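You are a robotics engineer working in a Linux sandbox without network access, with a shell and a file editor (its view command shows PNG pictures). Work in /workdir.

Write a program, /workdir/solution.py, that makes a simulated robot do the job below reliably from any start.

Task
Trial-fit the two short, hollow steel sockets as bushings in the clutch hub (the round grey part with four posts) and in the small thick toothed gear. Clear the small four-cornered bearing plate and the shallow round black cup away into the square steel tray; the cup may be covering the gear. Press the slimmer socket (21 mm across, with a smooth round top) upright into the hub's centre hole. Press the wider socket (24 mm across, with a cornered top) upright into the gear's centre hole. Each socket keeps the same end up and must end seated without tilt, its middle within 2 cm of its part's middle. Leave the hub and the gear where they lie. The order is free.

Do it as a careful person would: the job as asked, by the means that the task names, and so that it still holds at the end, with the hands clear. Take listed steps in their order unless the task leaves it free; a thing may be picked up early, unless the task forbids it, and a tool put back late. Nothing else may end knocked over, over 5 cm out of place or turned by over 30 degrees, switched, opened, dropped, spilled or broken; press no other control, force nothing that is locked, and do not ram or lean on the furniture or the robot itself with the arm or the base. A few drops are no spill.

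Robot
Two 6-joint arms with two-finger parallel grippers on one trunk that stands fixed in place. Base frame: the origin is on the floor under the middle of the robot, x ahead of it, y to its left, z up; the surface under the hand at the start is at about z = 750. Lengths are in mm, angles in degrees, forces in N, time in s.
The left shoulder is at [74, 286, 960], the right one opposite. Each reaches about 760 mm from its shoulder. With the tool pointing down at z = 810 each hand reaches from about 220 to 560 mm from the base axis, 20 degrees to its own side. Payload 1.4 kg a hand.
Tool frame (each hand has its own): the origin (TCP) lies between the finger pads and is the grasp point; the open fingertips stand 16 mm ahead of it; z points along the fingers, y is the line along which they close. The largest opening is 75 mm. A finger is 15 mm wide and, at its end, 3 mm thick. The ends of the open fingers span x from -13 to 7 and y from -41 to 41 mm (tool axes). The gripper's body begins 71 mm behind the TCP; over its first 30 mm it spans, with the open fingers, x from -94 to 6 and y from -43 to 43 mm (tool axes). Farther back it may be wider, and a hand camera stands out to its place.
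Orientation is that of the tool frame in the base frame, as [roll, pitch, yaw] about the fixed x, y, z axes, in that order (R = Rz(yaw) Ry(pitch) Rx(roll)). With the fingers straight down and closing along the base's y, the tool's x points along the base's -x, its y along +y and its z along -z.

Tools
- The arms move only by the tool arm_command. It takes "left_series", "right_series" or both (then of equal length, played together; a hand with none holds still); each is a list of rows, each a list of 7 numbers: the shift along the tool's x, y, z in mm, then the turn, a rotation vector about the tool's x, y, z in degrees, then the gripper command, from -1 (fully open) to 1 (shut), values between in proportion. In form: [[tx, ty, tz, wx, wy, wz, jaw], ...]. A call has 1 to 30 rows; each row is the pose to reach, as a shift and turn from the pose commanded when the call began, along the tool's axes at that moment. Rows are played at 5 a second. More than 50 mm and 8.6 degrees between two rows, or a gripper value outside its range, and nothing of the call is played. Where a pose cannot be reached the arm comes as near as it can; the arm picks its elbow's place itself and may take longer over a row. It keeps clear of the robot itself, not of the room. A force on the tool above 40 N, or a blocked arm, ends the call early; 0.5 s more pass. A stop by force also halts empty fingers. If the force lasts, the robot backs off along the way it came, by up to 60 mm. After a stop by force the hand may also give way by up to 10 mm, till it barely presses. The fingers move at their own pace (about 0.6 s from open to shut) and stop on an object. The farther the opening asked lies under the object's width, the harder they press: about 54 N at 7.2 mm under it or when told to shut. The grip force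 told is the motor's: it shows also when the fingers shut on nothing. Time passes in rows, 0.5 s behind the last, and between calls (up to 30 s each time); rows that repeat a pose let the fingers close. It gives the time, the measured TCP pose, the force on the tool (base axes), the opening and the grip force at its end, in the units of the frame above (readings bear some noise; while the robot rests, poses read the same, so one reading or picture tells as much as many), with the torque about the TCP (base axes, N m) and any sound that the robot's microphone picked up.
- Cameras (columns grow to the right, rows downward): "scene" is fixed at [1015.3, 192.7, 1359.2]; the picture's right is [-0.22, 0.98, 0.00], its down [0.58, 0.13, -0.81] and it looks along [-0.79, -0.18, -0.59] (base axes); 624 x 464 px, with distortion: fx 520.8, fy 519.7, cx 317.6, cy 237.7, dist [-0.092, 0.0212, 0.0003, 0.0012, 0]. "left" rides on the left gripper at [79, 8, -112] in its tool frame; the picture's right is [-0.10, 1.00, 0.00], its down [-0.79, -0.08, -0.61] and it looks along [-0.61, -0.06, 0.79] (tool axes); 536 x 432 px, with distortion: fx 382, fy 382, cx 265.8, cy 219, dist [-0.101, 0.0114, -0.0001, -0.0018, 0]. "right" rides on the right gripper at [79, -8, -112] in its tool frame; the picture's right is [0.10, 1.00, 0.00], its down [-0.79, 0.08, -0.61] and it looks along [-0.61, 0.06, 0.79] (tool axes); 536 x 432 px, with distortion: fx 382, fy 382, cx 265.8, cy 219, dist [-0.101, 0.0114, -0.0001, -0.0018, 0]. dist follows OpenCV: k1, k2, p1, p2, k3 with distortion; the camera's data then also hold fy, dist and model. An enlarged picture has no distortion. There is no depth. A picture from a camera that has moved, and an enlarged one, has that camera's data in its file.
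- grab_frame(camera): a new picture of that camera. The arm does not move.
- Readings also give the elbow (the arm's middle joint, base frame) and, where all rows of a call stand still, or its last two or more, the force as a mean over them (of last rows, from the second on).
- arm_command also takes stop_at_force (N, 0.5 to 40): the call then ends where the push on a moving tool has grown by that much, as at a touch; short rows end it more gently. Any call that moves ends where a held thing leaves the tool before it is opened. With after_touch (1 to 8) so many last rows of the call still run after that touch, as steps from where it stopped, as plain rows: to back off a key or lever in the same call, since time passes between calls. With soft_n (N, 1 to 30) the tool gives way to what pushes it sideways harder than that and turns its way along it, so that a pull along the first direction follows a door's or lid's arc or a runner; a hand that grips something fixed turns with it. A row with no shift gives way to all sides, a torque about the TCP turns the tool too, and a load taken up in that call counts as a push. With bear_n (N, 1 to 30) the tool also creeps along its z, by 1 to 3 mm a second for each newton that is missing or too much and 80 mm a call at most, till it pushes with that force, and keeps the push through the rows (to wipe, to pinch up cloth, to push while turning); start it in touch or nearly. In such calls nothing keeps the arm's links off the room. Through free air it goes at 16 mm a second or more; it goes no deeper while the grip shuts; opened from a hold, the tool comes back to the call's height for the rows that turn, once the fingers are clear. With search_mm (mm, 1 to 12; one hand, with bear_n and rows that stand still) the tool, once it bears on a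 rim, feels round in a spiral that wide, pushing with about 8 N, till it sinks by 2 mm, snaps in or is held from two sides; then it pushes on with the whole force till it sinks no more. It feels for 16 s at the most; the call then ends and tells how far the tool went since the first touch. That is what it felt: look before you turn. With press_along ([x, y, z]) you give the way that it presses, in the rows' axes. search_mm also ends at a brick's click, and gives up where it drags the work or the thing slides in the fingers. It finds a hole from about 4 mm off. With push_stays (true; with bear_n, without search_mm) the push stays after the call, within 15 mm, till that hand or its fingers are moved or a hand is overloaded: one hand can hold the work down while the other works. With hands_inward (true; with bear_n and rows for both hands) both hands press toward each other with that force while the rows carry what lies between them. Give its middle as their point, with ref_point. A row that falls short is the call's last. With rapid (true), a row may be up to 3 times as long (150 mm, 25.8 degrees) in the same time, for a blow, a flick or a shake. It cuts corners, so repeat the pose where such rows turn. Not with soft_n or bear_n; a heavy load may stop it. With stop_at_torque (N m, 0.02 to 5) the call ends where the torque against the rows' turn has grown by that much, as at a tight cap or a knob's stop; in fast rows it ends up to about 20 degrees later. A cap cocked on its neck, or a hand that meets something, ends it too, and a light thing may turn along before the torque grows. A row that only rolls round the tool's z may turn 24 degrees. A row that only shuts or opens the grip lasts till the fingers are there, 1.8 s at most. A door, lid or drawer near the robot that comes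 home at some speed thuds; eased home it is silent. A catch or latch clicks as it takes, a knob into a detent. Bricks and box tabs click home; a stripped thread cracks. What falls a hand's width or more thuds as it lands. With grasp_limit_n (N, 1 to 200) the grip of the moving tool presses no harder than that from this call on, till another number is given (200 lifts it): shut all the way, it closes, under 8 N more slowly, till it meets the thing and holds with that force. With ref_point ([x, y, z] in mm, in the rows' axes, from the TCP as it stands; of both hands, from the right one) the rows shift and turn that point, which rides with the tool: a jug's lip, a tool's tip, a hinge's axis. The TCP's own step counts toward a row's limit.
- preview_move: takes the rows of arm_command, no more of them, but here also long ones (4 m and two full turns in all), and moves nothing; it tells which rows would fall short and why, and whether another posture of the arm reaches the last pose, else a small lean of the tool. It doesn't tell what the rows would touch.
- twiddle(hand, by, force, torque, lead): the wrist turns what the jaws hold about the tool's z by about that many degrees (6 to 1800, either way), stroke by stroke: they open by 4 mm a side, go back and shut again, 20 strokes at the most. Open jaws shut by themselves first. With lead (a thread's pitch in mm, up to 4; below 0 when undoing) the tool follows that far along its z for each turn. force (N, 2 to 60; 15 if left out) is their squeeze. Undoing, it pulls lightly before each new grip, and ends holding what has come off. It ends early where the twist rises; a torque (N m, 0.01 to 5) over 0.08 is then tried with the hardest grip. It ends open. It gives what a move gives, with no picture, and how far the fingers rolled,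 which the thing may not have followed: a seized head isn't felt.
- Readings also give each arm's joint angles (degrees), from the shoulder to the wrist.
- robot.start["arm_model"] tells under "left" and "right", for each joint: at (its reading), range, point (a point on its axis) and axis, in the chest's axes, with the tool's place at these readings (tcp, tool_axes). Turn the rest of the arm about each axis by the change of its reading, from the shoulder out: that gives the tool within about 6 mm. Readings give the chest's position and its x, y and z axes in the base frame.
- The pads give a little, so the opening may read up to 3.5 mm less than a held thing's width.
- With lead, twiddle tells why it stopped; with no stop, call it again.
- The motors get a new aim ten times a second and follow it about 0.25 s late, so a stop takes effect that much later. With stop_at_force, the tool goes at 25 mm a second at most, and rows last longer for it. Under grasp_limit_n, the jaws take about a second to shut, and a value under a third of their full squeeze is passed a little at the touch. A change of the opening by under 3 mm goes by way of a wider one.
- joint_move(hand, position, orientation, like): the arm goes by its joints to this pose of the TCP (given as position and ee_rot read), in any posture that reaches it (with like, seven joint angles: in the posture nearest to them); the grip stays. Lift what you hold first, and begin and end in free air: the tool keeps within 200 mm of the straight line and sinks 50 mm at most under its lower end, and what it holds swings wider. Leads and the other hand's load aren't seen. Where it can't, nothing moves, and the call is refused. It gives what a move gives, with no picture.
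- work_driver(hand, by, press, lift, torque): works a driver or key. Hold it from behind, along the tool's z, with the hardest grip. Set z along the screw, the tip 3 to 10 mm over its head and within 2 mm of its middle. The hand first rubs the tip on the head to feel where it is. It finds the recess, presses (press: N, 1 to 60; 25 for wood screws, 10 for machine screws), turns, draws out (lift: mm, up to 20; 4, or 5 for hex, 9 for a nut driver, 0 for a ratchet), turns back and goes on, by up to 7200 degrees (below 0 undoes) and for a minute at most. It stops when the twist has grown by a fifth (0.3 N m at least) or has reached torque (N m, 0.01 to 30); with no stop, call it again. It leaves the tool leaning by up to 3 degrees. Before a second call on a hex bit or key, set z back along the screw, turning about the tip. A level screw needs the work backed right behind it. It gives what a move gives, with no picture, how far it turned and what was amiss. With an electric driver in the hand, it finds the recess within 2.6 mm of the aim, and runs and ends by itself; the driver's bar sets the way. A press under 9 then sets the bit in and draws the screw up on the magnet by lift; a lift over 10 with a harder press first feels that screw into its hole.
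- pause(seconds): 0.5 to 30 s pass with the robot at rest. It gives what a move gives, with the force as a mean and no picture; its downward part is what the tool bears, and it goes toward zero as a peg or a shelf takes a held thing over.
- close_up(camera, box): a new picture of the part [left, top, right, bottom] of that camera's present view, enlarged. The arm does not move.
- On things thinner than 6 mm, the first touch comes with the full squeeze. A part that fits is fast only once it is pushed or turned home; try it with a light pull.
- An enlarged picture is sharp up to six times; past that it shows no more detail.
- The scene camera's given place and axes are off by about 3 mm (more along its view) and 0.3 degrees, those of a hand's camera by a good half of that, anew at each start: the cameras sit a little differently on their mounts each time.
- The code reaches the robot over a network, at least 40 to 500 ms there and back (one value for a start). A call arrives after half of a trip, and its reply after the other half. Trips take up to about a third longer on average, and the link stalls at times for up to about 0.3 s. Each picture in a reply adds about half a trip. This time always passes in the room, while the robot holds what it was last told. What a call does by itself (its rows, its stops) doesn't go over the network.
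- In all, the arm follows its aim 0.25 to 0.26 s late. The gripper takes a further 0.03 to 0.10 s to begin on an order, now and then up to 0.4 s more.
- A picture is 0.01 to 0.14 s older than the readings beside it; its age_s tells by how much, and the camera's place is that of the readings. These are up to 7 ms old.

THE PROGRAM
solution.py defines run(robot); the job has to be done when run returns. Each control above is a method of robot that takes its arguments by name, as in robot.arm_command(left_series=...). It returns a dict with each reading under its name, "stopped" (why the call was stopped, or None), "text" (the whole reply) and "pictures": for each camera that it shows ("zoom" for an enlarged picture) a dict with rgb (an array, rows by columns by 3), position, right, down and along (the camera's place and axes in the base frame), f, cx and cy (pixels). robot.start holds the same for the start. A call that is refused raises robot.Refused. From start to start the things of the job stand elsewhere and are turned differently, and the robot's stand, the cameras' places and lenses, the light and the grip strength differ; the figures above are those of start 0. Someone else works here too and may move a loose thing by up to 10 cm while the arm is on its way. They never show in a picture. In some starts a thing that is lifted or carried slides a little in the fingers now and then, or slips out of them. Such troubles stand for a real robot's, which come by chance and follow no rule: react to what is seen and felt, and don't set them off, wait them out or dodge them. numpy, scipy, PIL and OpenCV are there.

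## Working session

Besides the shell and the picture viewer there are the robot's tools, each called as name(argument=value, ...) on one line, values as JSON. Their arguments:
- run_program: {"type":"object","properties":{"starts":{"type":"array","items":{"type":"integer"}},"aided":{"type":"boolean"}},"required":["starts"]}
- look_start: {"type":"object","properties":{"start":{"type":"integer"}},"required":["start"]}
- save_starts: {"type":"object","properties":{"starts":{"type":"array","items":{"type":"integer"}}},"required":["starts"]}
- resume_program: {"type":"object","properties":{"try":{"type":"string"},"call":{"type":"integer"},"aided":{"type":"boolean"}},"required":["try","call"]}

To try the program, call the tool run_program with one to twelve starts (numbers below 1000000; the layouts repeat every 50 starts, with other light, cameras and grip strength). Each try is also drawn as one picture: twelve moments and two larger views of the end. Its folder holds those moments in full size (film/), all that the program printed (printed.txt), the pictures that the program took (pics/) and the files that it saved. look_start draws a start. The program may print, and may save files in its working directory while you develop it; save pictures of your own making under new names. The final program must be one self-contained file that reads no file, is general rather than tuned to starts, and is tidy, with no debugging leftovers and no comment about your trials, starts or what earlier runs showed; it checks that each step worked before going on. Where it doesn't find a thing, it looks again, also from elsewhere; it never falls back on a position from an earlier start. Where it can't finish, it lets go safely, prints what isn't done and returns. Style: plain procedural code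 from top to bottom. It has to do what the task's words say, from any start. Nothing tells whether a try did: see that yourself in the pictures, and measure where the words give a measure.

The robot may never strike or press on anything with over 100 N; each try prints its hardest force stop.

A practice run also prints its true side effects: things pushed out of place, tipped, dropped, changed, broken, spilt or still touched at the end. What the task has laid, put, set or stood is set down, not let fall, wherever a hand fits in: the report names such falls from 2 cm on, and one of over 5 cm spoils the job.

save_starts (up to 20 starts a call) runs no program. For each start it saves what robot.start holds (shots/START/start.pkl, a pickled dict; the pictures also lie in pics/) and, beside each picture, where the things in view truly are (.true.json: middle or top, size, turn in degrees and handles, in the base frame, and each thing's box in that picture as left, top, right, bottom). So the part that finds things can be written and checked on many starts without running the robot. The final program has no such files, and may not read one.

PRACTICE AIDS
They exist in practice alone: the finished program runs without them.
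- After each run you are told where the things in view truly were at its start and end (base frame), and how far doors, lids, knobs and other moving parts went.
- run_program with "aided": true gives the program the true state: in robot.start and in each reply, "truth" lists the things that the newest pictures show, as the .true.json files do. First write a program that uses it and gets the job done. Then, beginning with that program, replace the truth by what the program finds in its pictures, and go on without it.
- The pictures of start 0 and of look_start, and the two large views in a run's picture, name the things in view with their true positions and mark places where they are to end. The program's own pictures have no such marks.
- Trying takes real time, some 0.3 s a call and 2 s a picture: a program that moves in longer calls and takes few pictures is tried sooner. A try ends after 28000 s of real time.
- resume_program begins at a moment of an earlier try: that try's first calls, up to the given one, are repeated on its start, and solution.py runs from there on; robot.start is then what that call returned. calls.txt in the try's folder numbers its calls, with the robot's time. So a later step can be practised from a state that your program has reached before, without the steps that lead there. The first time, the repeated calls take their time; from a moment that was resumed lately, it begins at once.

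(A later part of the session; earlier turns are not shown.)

View /workdir/v/t.png

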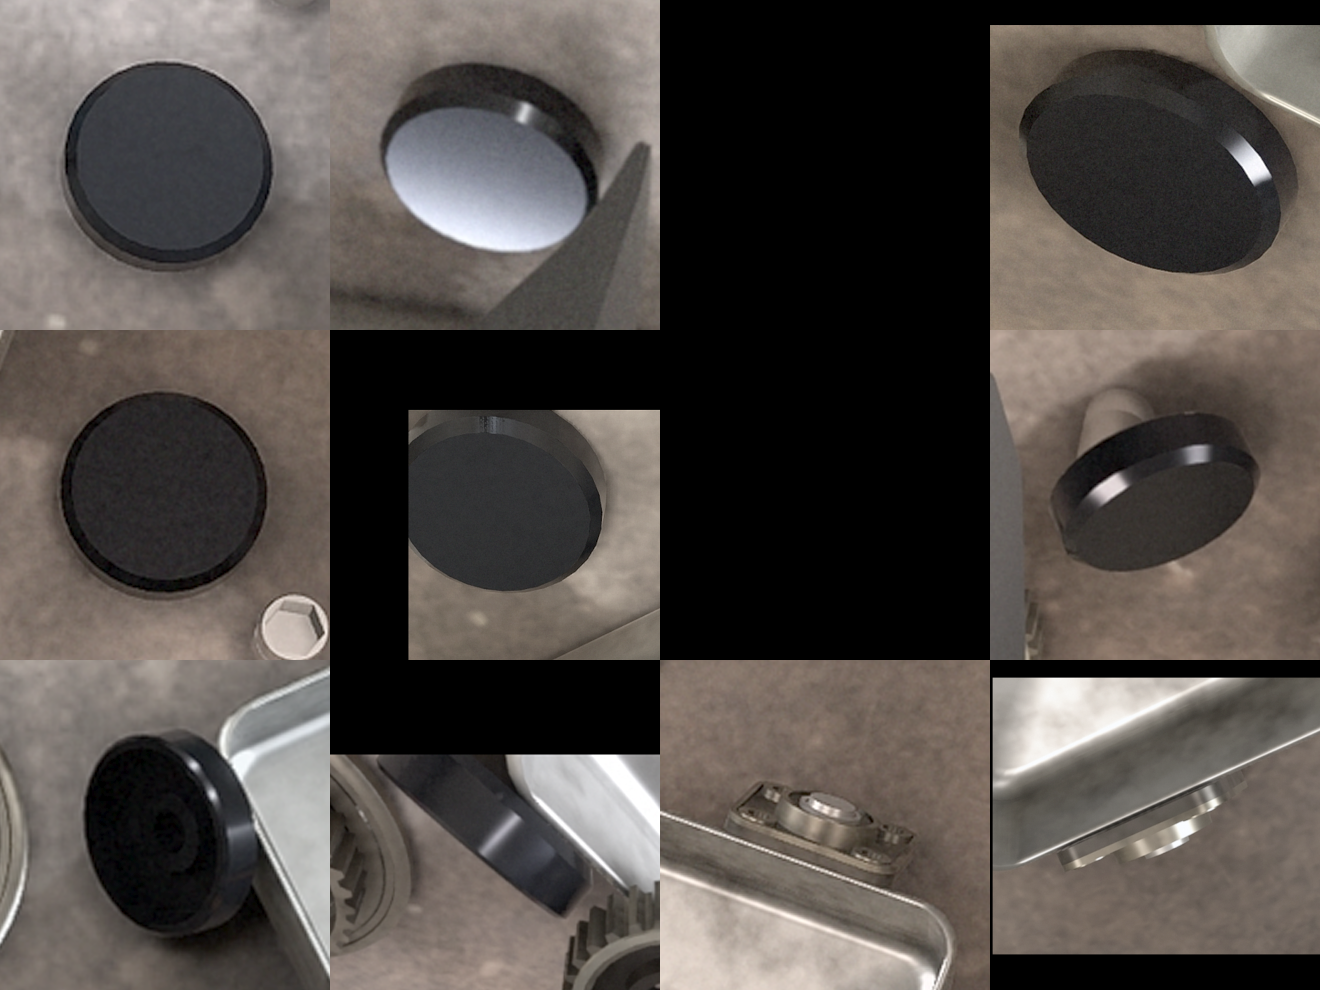

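```bash
cd /workdir && ls && wc -l src/*.py && cat build.sh && cat src/10_vision.py
```

```text
__pycache__
build.sh
dev
kin.py
mf.py
mont.py
pics
runs
shots
show.sh
solution.py
src
src_bak1
src_bak2
src_bak3
start0
steps.sh
summ.py
summ2.py
t1.py
t2.py
t3.py
t4.py
t5.py
t6.py
t7.py
t8.py
tilts.sh
v
  451 src/10_vision.py
  286 src/20_arm.py
  293 src/30_survey.py
  167 src/40_plan.py
  178 src/50_handle.py
  150 src/60_press.py
   62 src/70_run.py
 1587 total
#!/bin/bash
cd /workdir; cat src/*.py dev/hook.py "$@" > solution.py; python -m py_compile solution.py && python -m pyflakes solution.py 2>/dev/null | head
import cv2
import numpy as np
from scipy.optimize import least_squares
from scipy.spatial.transform import Rotation

TABLE = 750.0
UP = np.array([0.0, 0.0, 1.0])
HANDS = ("left", "right")
BASE = {"left": np.array([60.0, 300.0, 960.0]), "right": np.array([60.0, -300.0, 960.0])}


# ---------------------------------------------------------------- geometry

def turn(vector):
    """Rotation matrix of a rotation vector in degrees."""
    return cv2.Rodrigues(np.radians(np.asarray(vector, float)))[0]


def turn_vector(rot):
    return Rotation.from_matrix(rot).as_rotvec(degrees=True)


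def norm(vectors):
    return np.linalg.norm(vectors, axis=-1)


def unit(vectors):
    return vectors / (norm(vectors)[..., None] + 1e-9)


def bearing(vector):
    return np.degrees(np.arctan2(vector[1], vector[0]))


def yaw_of(part):
    return bearing(part["rot"][:, 0])


def wrap(angle, period):
    return (angle + period / 2) % period - period / 2


def standing(kind, foot, yaw):
    return {"kind": kind, "pos": np.asarray(foot, float), "rot": turn([0, 0, yaw])}


def shifted(pose, shift):
    return dict(pose, pos=pose["pos"] + shift)


def placed(frame, points):
    return frame["pos"] + points @ frame["rot"].T


def compose(frame, local):
    return dict(local, pos=frame["pos"] + frame["rot"] @ local["pos"], rot=frame["rot"] @ local["rot"])


def relative(frame, pose):
    return dict(pose, pos=(pose["pos"] - frame["pos"]) @ frame["rot"], rot=frame["rot"].T @ pose["rot"])


def nudged(thing, change):
    """A copy of a camera or part, shifted by change[:3] and turned by change[3:]."""
    return dict(thing, pos=thing["pos"] + change[:3], rot=turn(change[3:]) @ thing["rot"])


# ---------------------------------------------------------------- cameras

def view_of(picture):
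    u, _, vt = np.linalg.svd(np.array([picture["right"], picture["down"], picture["along"]], float).T)
    return {"rgb": np.asarray(picture["rgb"], np.float32),
            "pos": np.array(picture["position"], float), "rot": u @ vt,
            "f": np.array([picture["f"], picture.get("fy", picture["f"])], float),
            "c": np.array([picture["cx"], picture["cy"]], float),
            "dist": np.array(picture.get("dist", np.zeros(5)), float)}


def project(view, points):
    local = (np.asarray(points, float) - view["pos"]) @ view["rot"]
    depth = np.maximum(local[..., 2], 1.0)
    x, y = np.clip(local[..., 0] / depth, -1.5, 1.5), np.clip(local[..., 1] / depth, -1.5, 1.5)
    if view["dist"].any():
        k1, k2, p1, p2, k3 = view["dist"]
        r2 = x * x + y * y
        gain = 1 + r2 * (k1 + r2 * (k2 + r2 * k3))
        x, y = (x * gain + 2 * p1 * x * y + p2 * (r2 + 2 * x * x),
                y * gain + p1 * (r2 + 2 * y * y) + 2 * p2 * x * y)
    return np.stack([x, y], -1) * view["f"] + view["c"]


def on_level(view, pixels, z):
    """Where the rays through these pixels meet the horizontal plane at height z."""
    lens = np.array([[view["f"][0], 0, view["c"][0]], [0, view["f"][1], view["c"][1]], [0, 0, 1]])
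    flat = cv2.undistortPoints(np.asarray(pixels, float).reshape(-1, 1, 2), lens, view["dist"])[:, 0]
    rays = np.c_[flat, np.ones(len(flat))] @ view["rot"].T
    return view["pos"] + rays * ((z - view["pos"][2]) / np.minimum(rays[:, 2:], -0.05))


def in_picture(view, pixels, border=3):
    size = np.array(view["rgb"].shape[1::-1])
    return ((pixels >= border) & (pixels < size - 1 - border)).all(-1)


def sample(image, pixels):
    return cv2.remap(image, pixels.astype(np.float32), None, cv2.INTER_LINEAR, borderMode=cv2.BORDER_REPLICATE)


def blur(image, sigma):
    return cv2.GaussianBlur(image, (0, 0), sigma)


def top_view(view, image, corner, shape, cell, z):
    """The plane at height z as seen from straight above (rows along x), and where it is in view."""
    xs, ys = (corner[k] + 4 * cell * np.arange(shape[k] // 4 + 2) for k in (0, 1))
    sparse = project(view, np.dstack(np.broadcast_arrays(xs[:, None], ys, z))).astype(np.float32)
    pixels = cv2.warpAffine(sparse, 4 * np.eye(2, 3), (int(shape[1]), int(shape[0])))
    return sample(image, pixels), in_picture(view, pixels)


def stitched(tiles):
    """One large picture from overlapping enlargements of a fixed camera."""
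    f = np.mean([tile["f"][0] for tile in tiles])
    size = np.array(tiles[0]["rgb"].shape[1::-1])
    low = np.min([-tile["c"] / tile["f"] for tile in tiles], 0) * f
    high = np.max([(size - tile["c"]) / tile["f"] for tile in tiles], 0) * f
    ramps = [np.minimum(np.arange(n), np.arange(n)[::-1]).clip(0, 40) for n in size]
    feather = np.outer(ramps[1], ramps[0]).astype(np.float32)[..., None]
    total = np.zeros((*(high - low).astype(int)[::-1], 4), np.float32)
    for tile in tiles:
        scale = f / tile["f"]
        corner = -tile["c"] * scale - low
        (left, top), (width, height) = corner.astype(int), (size * scale).astype(int)
        window = total[top:top + height, left:left + width]
        window += cv2.warpAffine(np.dstack([tile["rgb"] * feather, feather]),
                                 np.c_[np.diag(scale), corner - (left, top)], window.shape[1::-1])
    return dict(tiles[0], rgb=total[..., :3] / (total[..., 3:] + 1e-6), f=np.array([f, f]), c=-low)


def cropped(view, point, radius):
    """The part of a large picture that lies round this point."""
    size, half = np.array(view["rgb"].shape[1::-1]), radius * view["f"][0] / norm(point - view["pos"])
    low = np.clip(project(view, point) - half, 0, size - 16).astype(int)
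    high = np.clip(project(view, point) + half, low + 16, size).astype(int)
    return dict(view, rgb=view["rgb"][low[1]:high[1], low[0]:high[0]], c=view["c"] - low)


# ---------------------------------------------------------------- locating a camera by the bench's grain

MAP_CORNER = np.array([-50.0, -850.0])
MAP_CELL = 0.75
MAP_SHAPE = np.array([1400, 2260])
GRAIN_SEARCHES = ((24, 3), (45, 8, 3), (80, 8, 3))


def grain(view, corner, shape):
    """The fine mottling of the bench top, freed of shading."""
    grey, seen = top_view(view, blur(view["rgb"].mean(2), 0.6), corner, shape, MAP_CELL, TABLE)
    weight = seen.astype(np.float32)
    fine, coarse = (blur(np.log(grey + 12) * weight, s) / (blur(weight, s) + 1e-6) for s in (1.2, 5.3))
    return np.tanh((fine - coarse) / 0.05) * weight


def peak_offset(before, peak, after):
    return 0.5 * (after - before) / np.maximum(2 * peak - before - after, 1e-6)


def grain_matches(view, chart, search, stride):
    """Pixels of the view, and the places on the chart that show the same patch of bench."""
    half = 18
    middle = on_level(view, [[view["c"][0], 100]], TABLE)[0, :2]
    span = min(1.2 * (view["pos"][2] - TABLE) + 80, 280)
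    low, high = (np.clip((middle + s - MAP_CORNER) / MAP_CELL, search, MAP_SHAPE - search).astype(int)
                 for s in (-span, span))
    found = []
    if (high - low).min() > 2 * half:
        seen = grain(view, MAP_CORNER + low * MAP_CELL, high - low)
        for i in range(half, seen.shape[0] - half, stride):
            for j in range(half, seen.shape[1] - half, stride):
                patch = seen[i - half:i + half + 1, j - half:j + half + 1]
                if np.count_nonzero(patch) < 0.99 * patch.size:
                    continue
                row, col, wide = low[0] + i, low[1] + j, half + search
                fit = cv2.matchTemplate(chart[row - wide:row + wide + 1, col - wide:col + wide + 1], patch,
                                        cv2.TM_CCOEFF_NORMED)
                _, best, _, (q, p) = cv2.minMaxLoc(fit)
                if best > 0.5 and 0 < min(p, q) and max(p, q) < 2 * search:
                    found.append([row, col, row - search + p + peak_offset(*fit[p - 1:p + 2, q]),
                                  col - search + q + peak_offset(*fit[p, q - 1:q + 2])])
    places = MAP_CORNER + np.reshape(found, (-1, 2, 2)) * MAP_CELL
    places = np.concatenate([places, np.full((len(places), 2, 1), TABLE)], -1)
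    return places[:, 0], places[:, 1]


def located(view, chart, searches):
    """The view with its camera where the bench's grain shows it to be, or None."""
    change = np.zeros(6)
    for search in searches:
        guess = nudged(view, change)
        expected, places = grain_matches(guess, chart, search, 26 if search > 10 else 16)
        if len(places) < 12:
            return None
        if search > 10:
            keep = cv2.findHomography(expected[:, :2], places[:, :2], cv2.RANSAC, 2.0)[1].ravel() > 0
            expected, places = expected[keep], places[keep]
        pixels = project(guess, expected)

        def misfit(x):
            return np.r_[(project(nudged(view, x), places) - pixels).ravel(), x / 50]

        change = least_squares(misfit, change, loss="soft_l1", f_scale=0.5).x
        change = least_squares(misfit, change, loss="cauchy", f_scale=0.25).x
    agreeing = (norm(misfit(change)[:-6].reshape(-1, 2)) < 0.8).sum()
    return dict(nudged(view, change), agreeing=agreeing) if agreeing >= 30 and norm(change[3:]) < 14 else None


# ---------------------------------------------------------------- the parts' edges

def ring(radius, z, middle=(0, 0)):
    """Rows of [point, tangent] along a level circle."""
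    a = np.linspace(0, 2 * np.pi, int(np.clip(6 * radius, 24, 150)), endpoint=False)
    return np.c_[middle[0] + radius * np.cos(a), middle[1] + radius * np.sin(a), 0 * a + z, -np.sin(a), np.cos(a), 0 * a]


def line(start, end, count):
    return np.c_[np.linspace(start, end, count), np.tile(unit(np.subtract(end, start).astype(float)), (count, 1))]


def spun(edges, rot):
    return np.c_[edges[:, :3] @ rot.T, edges[:, 3:] @ rot.T]


def all_round(edges, times):
    return np.vstack([spun(edges, turn([0, 0, 360 * k / times])) for k in range(times)])


SOCKETS = ("wide", "slim")
SOCKET_RADIUS, SOCKET_HEIGHT, SOCKET_FLOOR = 9.2, 28.0, 12.5
SOCKET_FOOT = np.vstack([ring(9.2, 0.7), ring(9.2, 9.5), all_round(line([6.2, 0.6, 0.1], [0.6, 6.2, 0.1], 10), 4)])
FLATS = {"slim": 18.0, "wide": 21.0}
EDGES = {
    "hub": np.vstack([ring(12.6, 18), ring(37.2, 21), ring(51.3, 5.5), ring(55.6, 5.5)]),
    "posts": np.vstack([ring(12.5, 18), ring(37.2, 20.8),
                        all_round(np.vstack([ring(r, 31.8, middle=(25.6, 0)) for r in (3.1, 4.9)]), 4)]),
    "cup": np.vstack([ring(27.9, 13.5), ring(24.5, 13.5), ring(11, 7.5), ring(6, 7.5)]),
    "gear": np.vstack([ring(26.2, 14.5), ring(21.7, 13.9), ring(12.9, 13.9), ring(8.7, 13.9)]),
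    "plate": np.vstack([ring(9.6, 11), ring(13.4, 11), ring(15.6, 11),
                        all_round(np.vstack([line([26.2, -17, 5], [26.2, 17, 5], 30),
                                             ring(5.9, 5, middle=(17.5, 17.5)),
                                             ring(3.3, 5, middle=(17.5, 17.5))]), 4)]),
    "tray": all_round(line([84, -68, 39], [84, 68, 39], 70), 4),
    "stool": ring(55, 167),
    "slim": np.vstack([SOCKET_FOOT, ring(9.25, 26.8),
                       all_round(np.vstack([line([-3.4, 7.05, 28], [3.4, 7.05, 28], 10),
                                            line([8.1, 0, 16], [8.1, 0, 26], 5)]), 6)]),
    "wide": np.vstack([SOCKET_FOOT,
                       all_round(np.vstack([line([-2.8, 8.55, 28], [2.8, 8.55, 28], 7),
                                            line([9.15, -0.7, SOCKET_FLOOR], [9.15, 0.7, SOCKET_FLOOR], 3),
                                            line([-3.55, 8.5, 13], [-3.55, 8.5, 26], 9),
                                            line([3.55, 8.5, 13], [3.55, 8.5, 26], 9)]), 6)]),
}
YAWS = {"plate": range(0, 90, 4), "tray": range(0, 90, 2), "posts": range(0, 90, 3),
        "slim": range(0, 60, 6), "wide": range(0, 60, 6)}


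def resting(kind, spot, yaw, tilt, roll=0):
    """A socket that rests on this spot with its top tipped by tilt towards yaw."""
    rot = turn([0, tilt, 0]) @ turn([0, 0, roll])
    middle = (FLATS[kind] if 45 < abs(tilt) < 135 else SOCKET_HEIGHT) / 2 * UP
    return dict(standing(kind, spot, yaw), tilt=tilt, body={"pos": middle - SOCKET_HEIGHT / 2 * rot[:, 2], "rot": rot})


def postures(kind, spot):
    """The ways in which a socket can rest on this spot: upright, on its side and on its head."""
    return [[resting(kind, spot, yaw, 0) for yaw in YAWS[kind]],
            [resting(kind, spot, yaw, tilt, roll) for yaw in range(0, 360, 8) for tilt in (80, 90) for roll in (30, 90, 150)],
            [resting(kind, spot, yaw, 180) for yaw in range(0, 180, 6)]]


def tilt_of(part):
    return part.get("tilt", 0)


def is_lying(part):
    return 45 < tilt_of(part) < 135


def body_of(part):
    """The part's own frame, with z from its foot to its top."""
    return compose(part, part["body"]) if tilt_of(part) else part


def middle_of(part):
    return placed(body_of(part), EDGES[part["kind"]][:, 2].max() / 2 * UP)


def socket_edges(socket, eye):
    """The edges of a socket that show from that direction: those it does not hide itself, and its flanks.

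    On its side it also shows streaks of light along its length."""
    kind = socket["kind"]
    edges, slant = EDGES[kind], max(norm(eye[:2]), 1e-3)
    points, way = edges[:, :3], eye / slant
    z, ahead = points[:, 2], points[:, :2] @ way[:2]
    within = np.sqrt((ahead ** 2 + SOCKET_RADIUS ** 2 - norm(points[:, :2]) ** 2).clip(0)) - ahead
    out = points + within[:, None] * way
    shown = (within < 0.2 + (z == SOCKET_HEIGHT) * (kind == "wide")) & (ahead > 1.5)
    shown |= (z >= SOCKET_FLOOR) & (out[:, 2] > SOCKET_HEIGHT + (kind == "slim") * (z < 26.5)) & (eye[2] > 0.12)
    shown |= (z < 1) & (eye[2] < -0.12)
    if kind == "wide":
        shown |= (abs(wrap(bearing(out.T), 60)) < 5) & (np.minimum(z, out[:, 2]) > SOCKET_FLOOR)
    shown &= (0.618 * np.arange(len(edges)) % 1) ** 2 < 1 - (edges[:, 3:] @ eye) ** 2
    flank = line([SOCKET_RADIUS, 0, 2], [SOCKET_RADIUS, 0, 25], int(2 + 24 * slant))
    sides = (-90, 90) + (-45, -15, 15, 45) * is_lying(socket)
    return np.vstack([edges[shown]] + [spun(flank, turn([0, 0, bearing(eye) + side])) for side in sides])


def outline(view, part):
    """Points and tangents of those edges of the part that the camera can see."""
    body = body_of(part)
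    if part["kind"] in SOCKETS:
        edges = socket_edges(part, unit(view["pos"] - middle_of(part)) @ body["rot"])
        edges = edges[edges[:, 2] > part.get("sunk", 0)]
    else:
        edges = part["edges"] if "edges" in part else EDGES[part["kind"]]
    return placed(body, edges[:, :3]), edges[:, 3:] @ body["rot"].T


def edge_field(rgb, sigma):
    """Edge directions as doubled-angle vectors, and their squared strength, over all three colours."""
    field = np.zeros(rgb.shape, np.float32)
    for colour in range(3):
        logs = blur(np.log(rgb[..., colour] + 12), sigma)
        gx, gy = (cv2.Scharr(logs, -1, k, 1 - k, scale=1 / 32 / np.sqrt(3)) for k in (1, 0))
        field += cv2.merge([gx * gx - gy * gy, 2 * gx * gy, gx * gx + gy * gy])
    return field


def candidates(view, kind, low, high, count, foot=TABLE):
    """The places between the corners low and high where the picture's edges best match the part's."""
    cell = 1.5 if kind in ("tray", "stool") else 0.7
    edges = EDGES[kind]
    half = int(norm(edges[:, :2]).max() / cell) + 3
    corner = np.asarray(low[:2]) - half * cell
    shape = ((np.asarray(high[:2]) - low[:2]) / cell).astype(int) + 2 * half + 1
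    pixels_per_cell = cell * view["f"][0] / norm(view["pos"] - np.r_[corner + shape * cell / 2, foot])
    image = blur(view["rgb"], 0.4 * pixels_per_cell)
    fields = {}
    for z in np.unique(edges[:, 2]):
        rgb, seen = top_view(view, image, corner, shape, cell, foot + z)
        field = edge_field(rgb, 0.5)
        fields[z] = [blur(field[..., k] * seen / (field[..., 2] + 0.04 ** 2), 0.7) for k in (0, 1)]
    best, best_yaw = np.full(shape, -1, np.float32), np.zeros(shape, np.float32)
    for yaw in YAWS.get(kind, [0.0]):
        spin = turn([0, 0, yaw]).T
        cells = np.round(edges[:, :3] @ spin / cell).astype(int) + half
        tx, ty, _ = (edges[:, 3:6] @ spin).T
        match = 0
        for z, field in fields.items():
            for layer, weight in zip(field, (tx * tx - ty * ty, -2 * tx * ty)):
                kernel = np.zeros((2 * half + 1, 2 * half + 1), np.float32)
                np.add.at(kernel, (cells[:, 0], cells[:, 1]), weight * (edges[:, 2] == z) / len(edges))
                match = match + cv2.filter2D(layer, -1, kernel)
        best_yaw[match > best] = yaw
        best = np.maximum(best, match)
    best, best_yaw = best[half:-half, half:-half].copy(), best_yaw[half:-half, half:-half]
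    found = []
    for _ in range(count):
        _, match, _, (j, i) = cv2.minMaxLoc(best)
        if match > 0.1:
            found.append(dict(standing(kind, [low[0] + i * cell, low[1] + j * cell, foot], best_yaw[i, j]), match=match))
        cv2.circle(best, (j, i), max(3, half // 5), -1, -1)
    return found


def overlaid(view, guesses):
    """Each guess at a part's attitude, shifted on its level to where its outline best meets the picture's edges."""
    kind, middle, half, span = guesses[0]["kind"], middle_of(guesses[0]), 32, 20
    cell = 0.6 if kind in SOCKETS else 1.05
    step = cell * view["f"][0] / norm(middle - view["pos"])
    view = cropped(view, middle, 60 * cell)
    centre = project(view, middle)
    pixels = centre + step * (np.dstack(np.indices([2 * (half + span) + 1] * 2)[::-1]) - half - span)
    field = edge_field(sample(blur(view["rgb"], 0.4 * step), pixels), 0.5)
    field = blur(field[..., :2] * in_picture(view, pixels)[..., None] / (field[..., 2:] + 0.03 ** 2), 0.7)
    windows = np.lib.stride_tricks.sliding_window_view(field, [2 * span + 1] * 2, (0, 1))
    found = []
    for guess in guesses:
        points, tangents = outline(view, guess)
        pixels = project(view, points)
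        tx, ty = unit(project(view, points + 0.1 * tangents) - pixels).T
        columns, rows = (np.round((pixels - centre) / step).astype(int).clip(-half, half) + half).T
        match = np.tensordot(np.float32([ty * ty - tx * tx, -2 * tx * ty]).T, windows[rows, columns], 2)
        _, best, _, place = cv2.minMaxLoc(match / len(points))
        shift = on_level(view, centre + step * np.subtract(place, span), middle[2])[0] - middle
        found.append(dict(shifted(guess, shift), score=best))
    return found


def edge_profiles(view, part, offsets):
    """For each visible model point: its pixel, its normal, and the edge strength across it."""
    if "field" not in view:
        view["field"] = edge_field(view["rgb"], 0.9)
    points, tangents = outline(view, part)
    pixels = project(view, points)
    normals = unit(project(view, points + 0.1 * tangents) - pixels) @ [[0, 1], [-1, 0]]
    keep = in_picture(view, pixels)
    if "hidden" in view:
        keep &= sample(view["hidden"], pixels[None])[0] == 0
    field = sample(view["field"], pixels[:, None] + normals[:, None] * offsets[:, None])
    nx, ny = normals.T[..., None]
    across = field[..., 0] * (nx * nx - ny * ny) + field[..., 1] * 2 * nx * ny
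    return points[keep], pixels[keep], normals[keep], across[keep], field[keep, :, 2], keep.mean()


def fitted(views, part, freedom=None):
    """The part moved onto the pictures' edges, with a score from 0 to 1 for how well they agree.

    freedom tells how far each of the six coordinates may be expected to change."""
    if freedom is None:
        freedom = [5, 5, 0, 0, 0, 5 * (part["kind"] in YAWS)]
    x = np.zeros(6)
    for reach in (1.6, 1.0, 0.6):
        now = nudged(part, x * freedom)
        terms = []
        for view in views:
            scale = view["f"][0] / norm(part["pos"] - view["pos"])
            offsets = np.linspace(-1, 1, 17) * max(reach * scale, 2.0)
            points, pixels, normals, across, power, _ = edge_profiles(view, now, offsets)
            strength = across / np.sqrt(power + 1e-6)
            rows, k = np.arange(len(points)), strength[:, 1:-1].argmax(1) + 1
            peak = strength[rows, k].clip(0)
            fine = peak_offset(strength[rows, k - 1], peak, strength[rows, k + 1]).clip(-1, 1)
            targets = pixels + normals * (offsets[k] + fine * (offsets[1] - offsets[0]))[:, None]
            terms.append((view, (points - now["pos"]) @ now["rot"], targets,
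                          normals * (peak / (peak + 0.02) / scale)[:, None]))

        def misfit(x):
            moved = nudged(part, x * freedom)
            return np.concatenate([0.3 * x] + [
                ((project(view, moved["pos"] + local @ moved["rot"].T) - targets) * weights).sum(1)
                for view, local, targets, weights in terms])

        x = least_squares(misfit, x, loss="soft_l1", f_scale=0.1).x
    part = nudged(part, x * freedom)
    scores = []
    for view in views:
        scale = view["f"][0] / norm(part["pos"] - view["pos"])
        _, _, _, across, power, shown = edge_profiles(view, part, np.linspace(-1, 1, 5) * max(0.3 * scale, 0.7))
        scores.append((across / (power + 0.02 ** 2)).max(1).mean() if shown > 0.3 else 0.0)
    return dict(part, score=float(np.mean(scores)))
```

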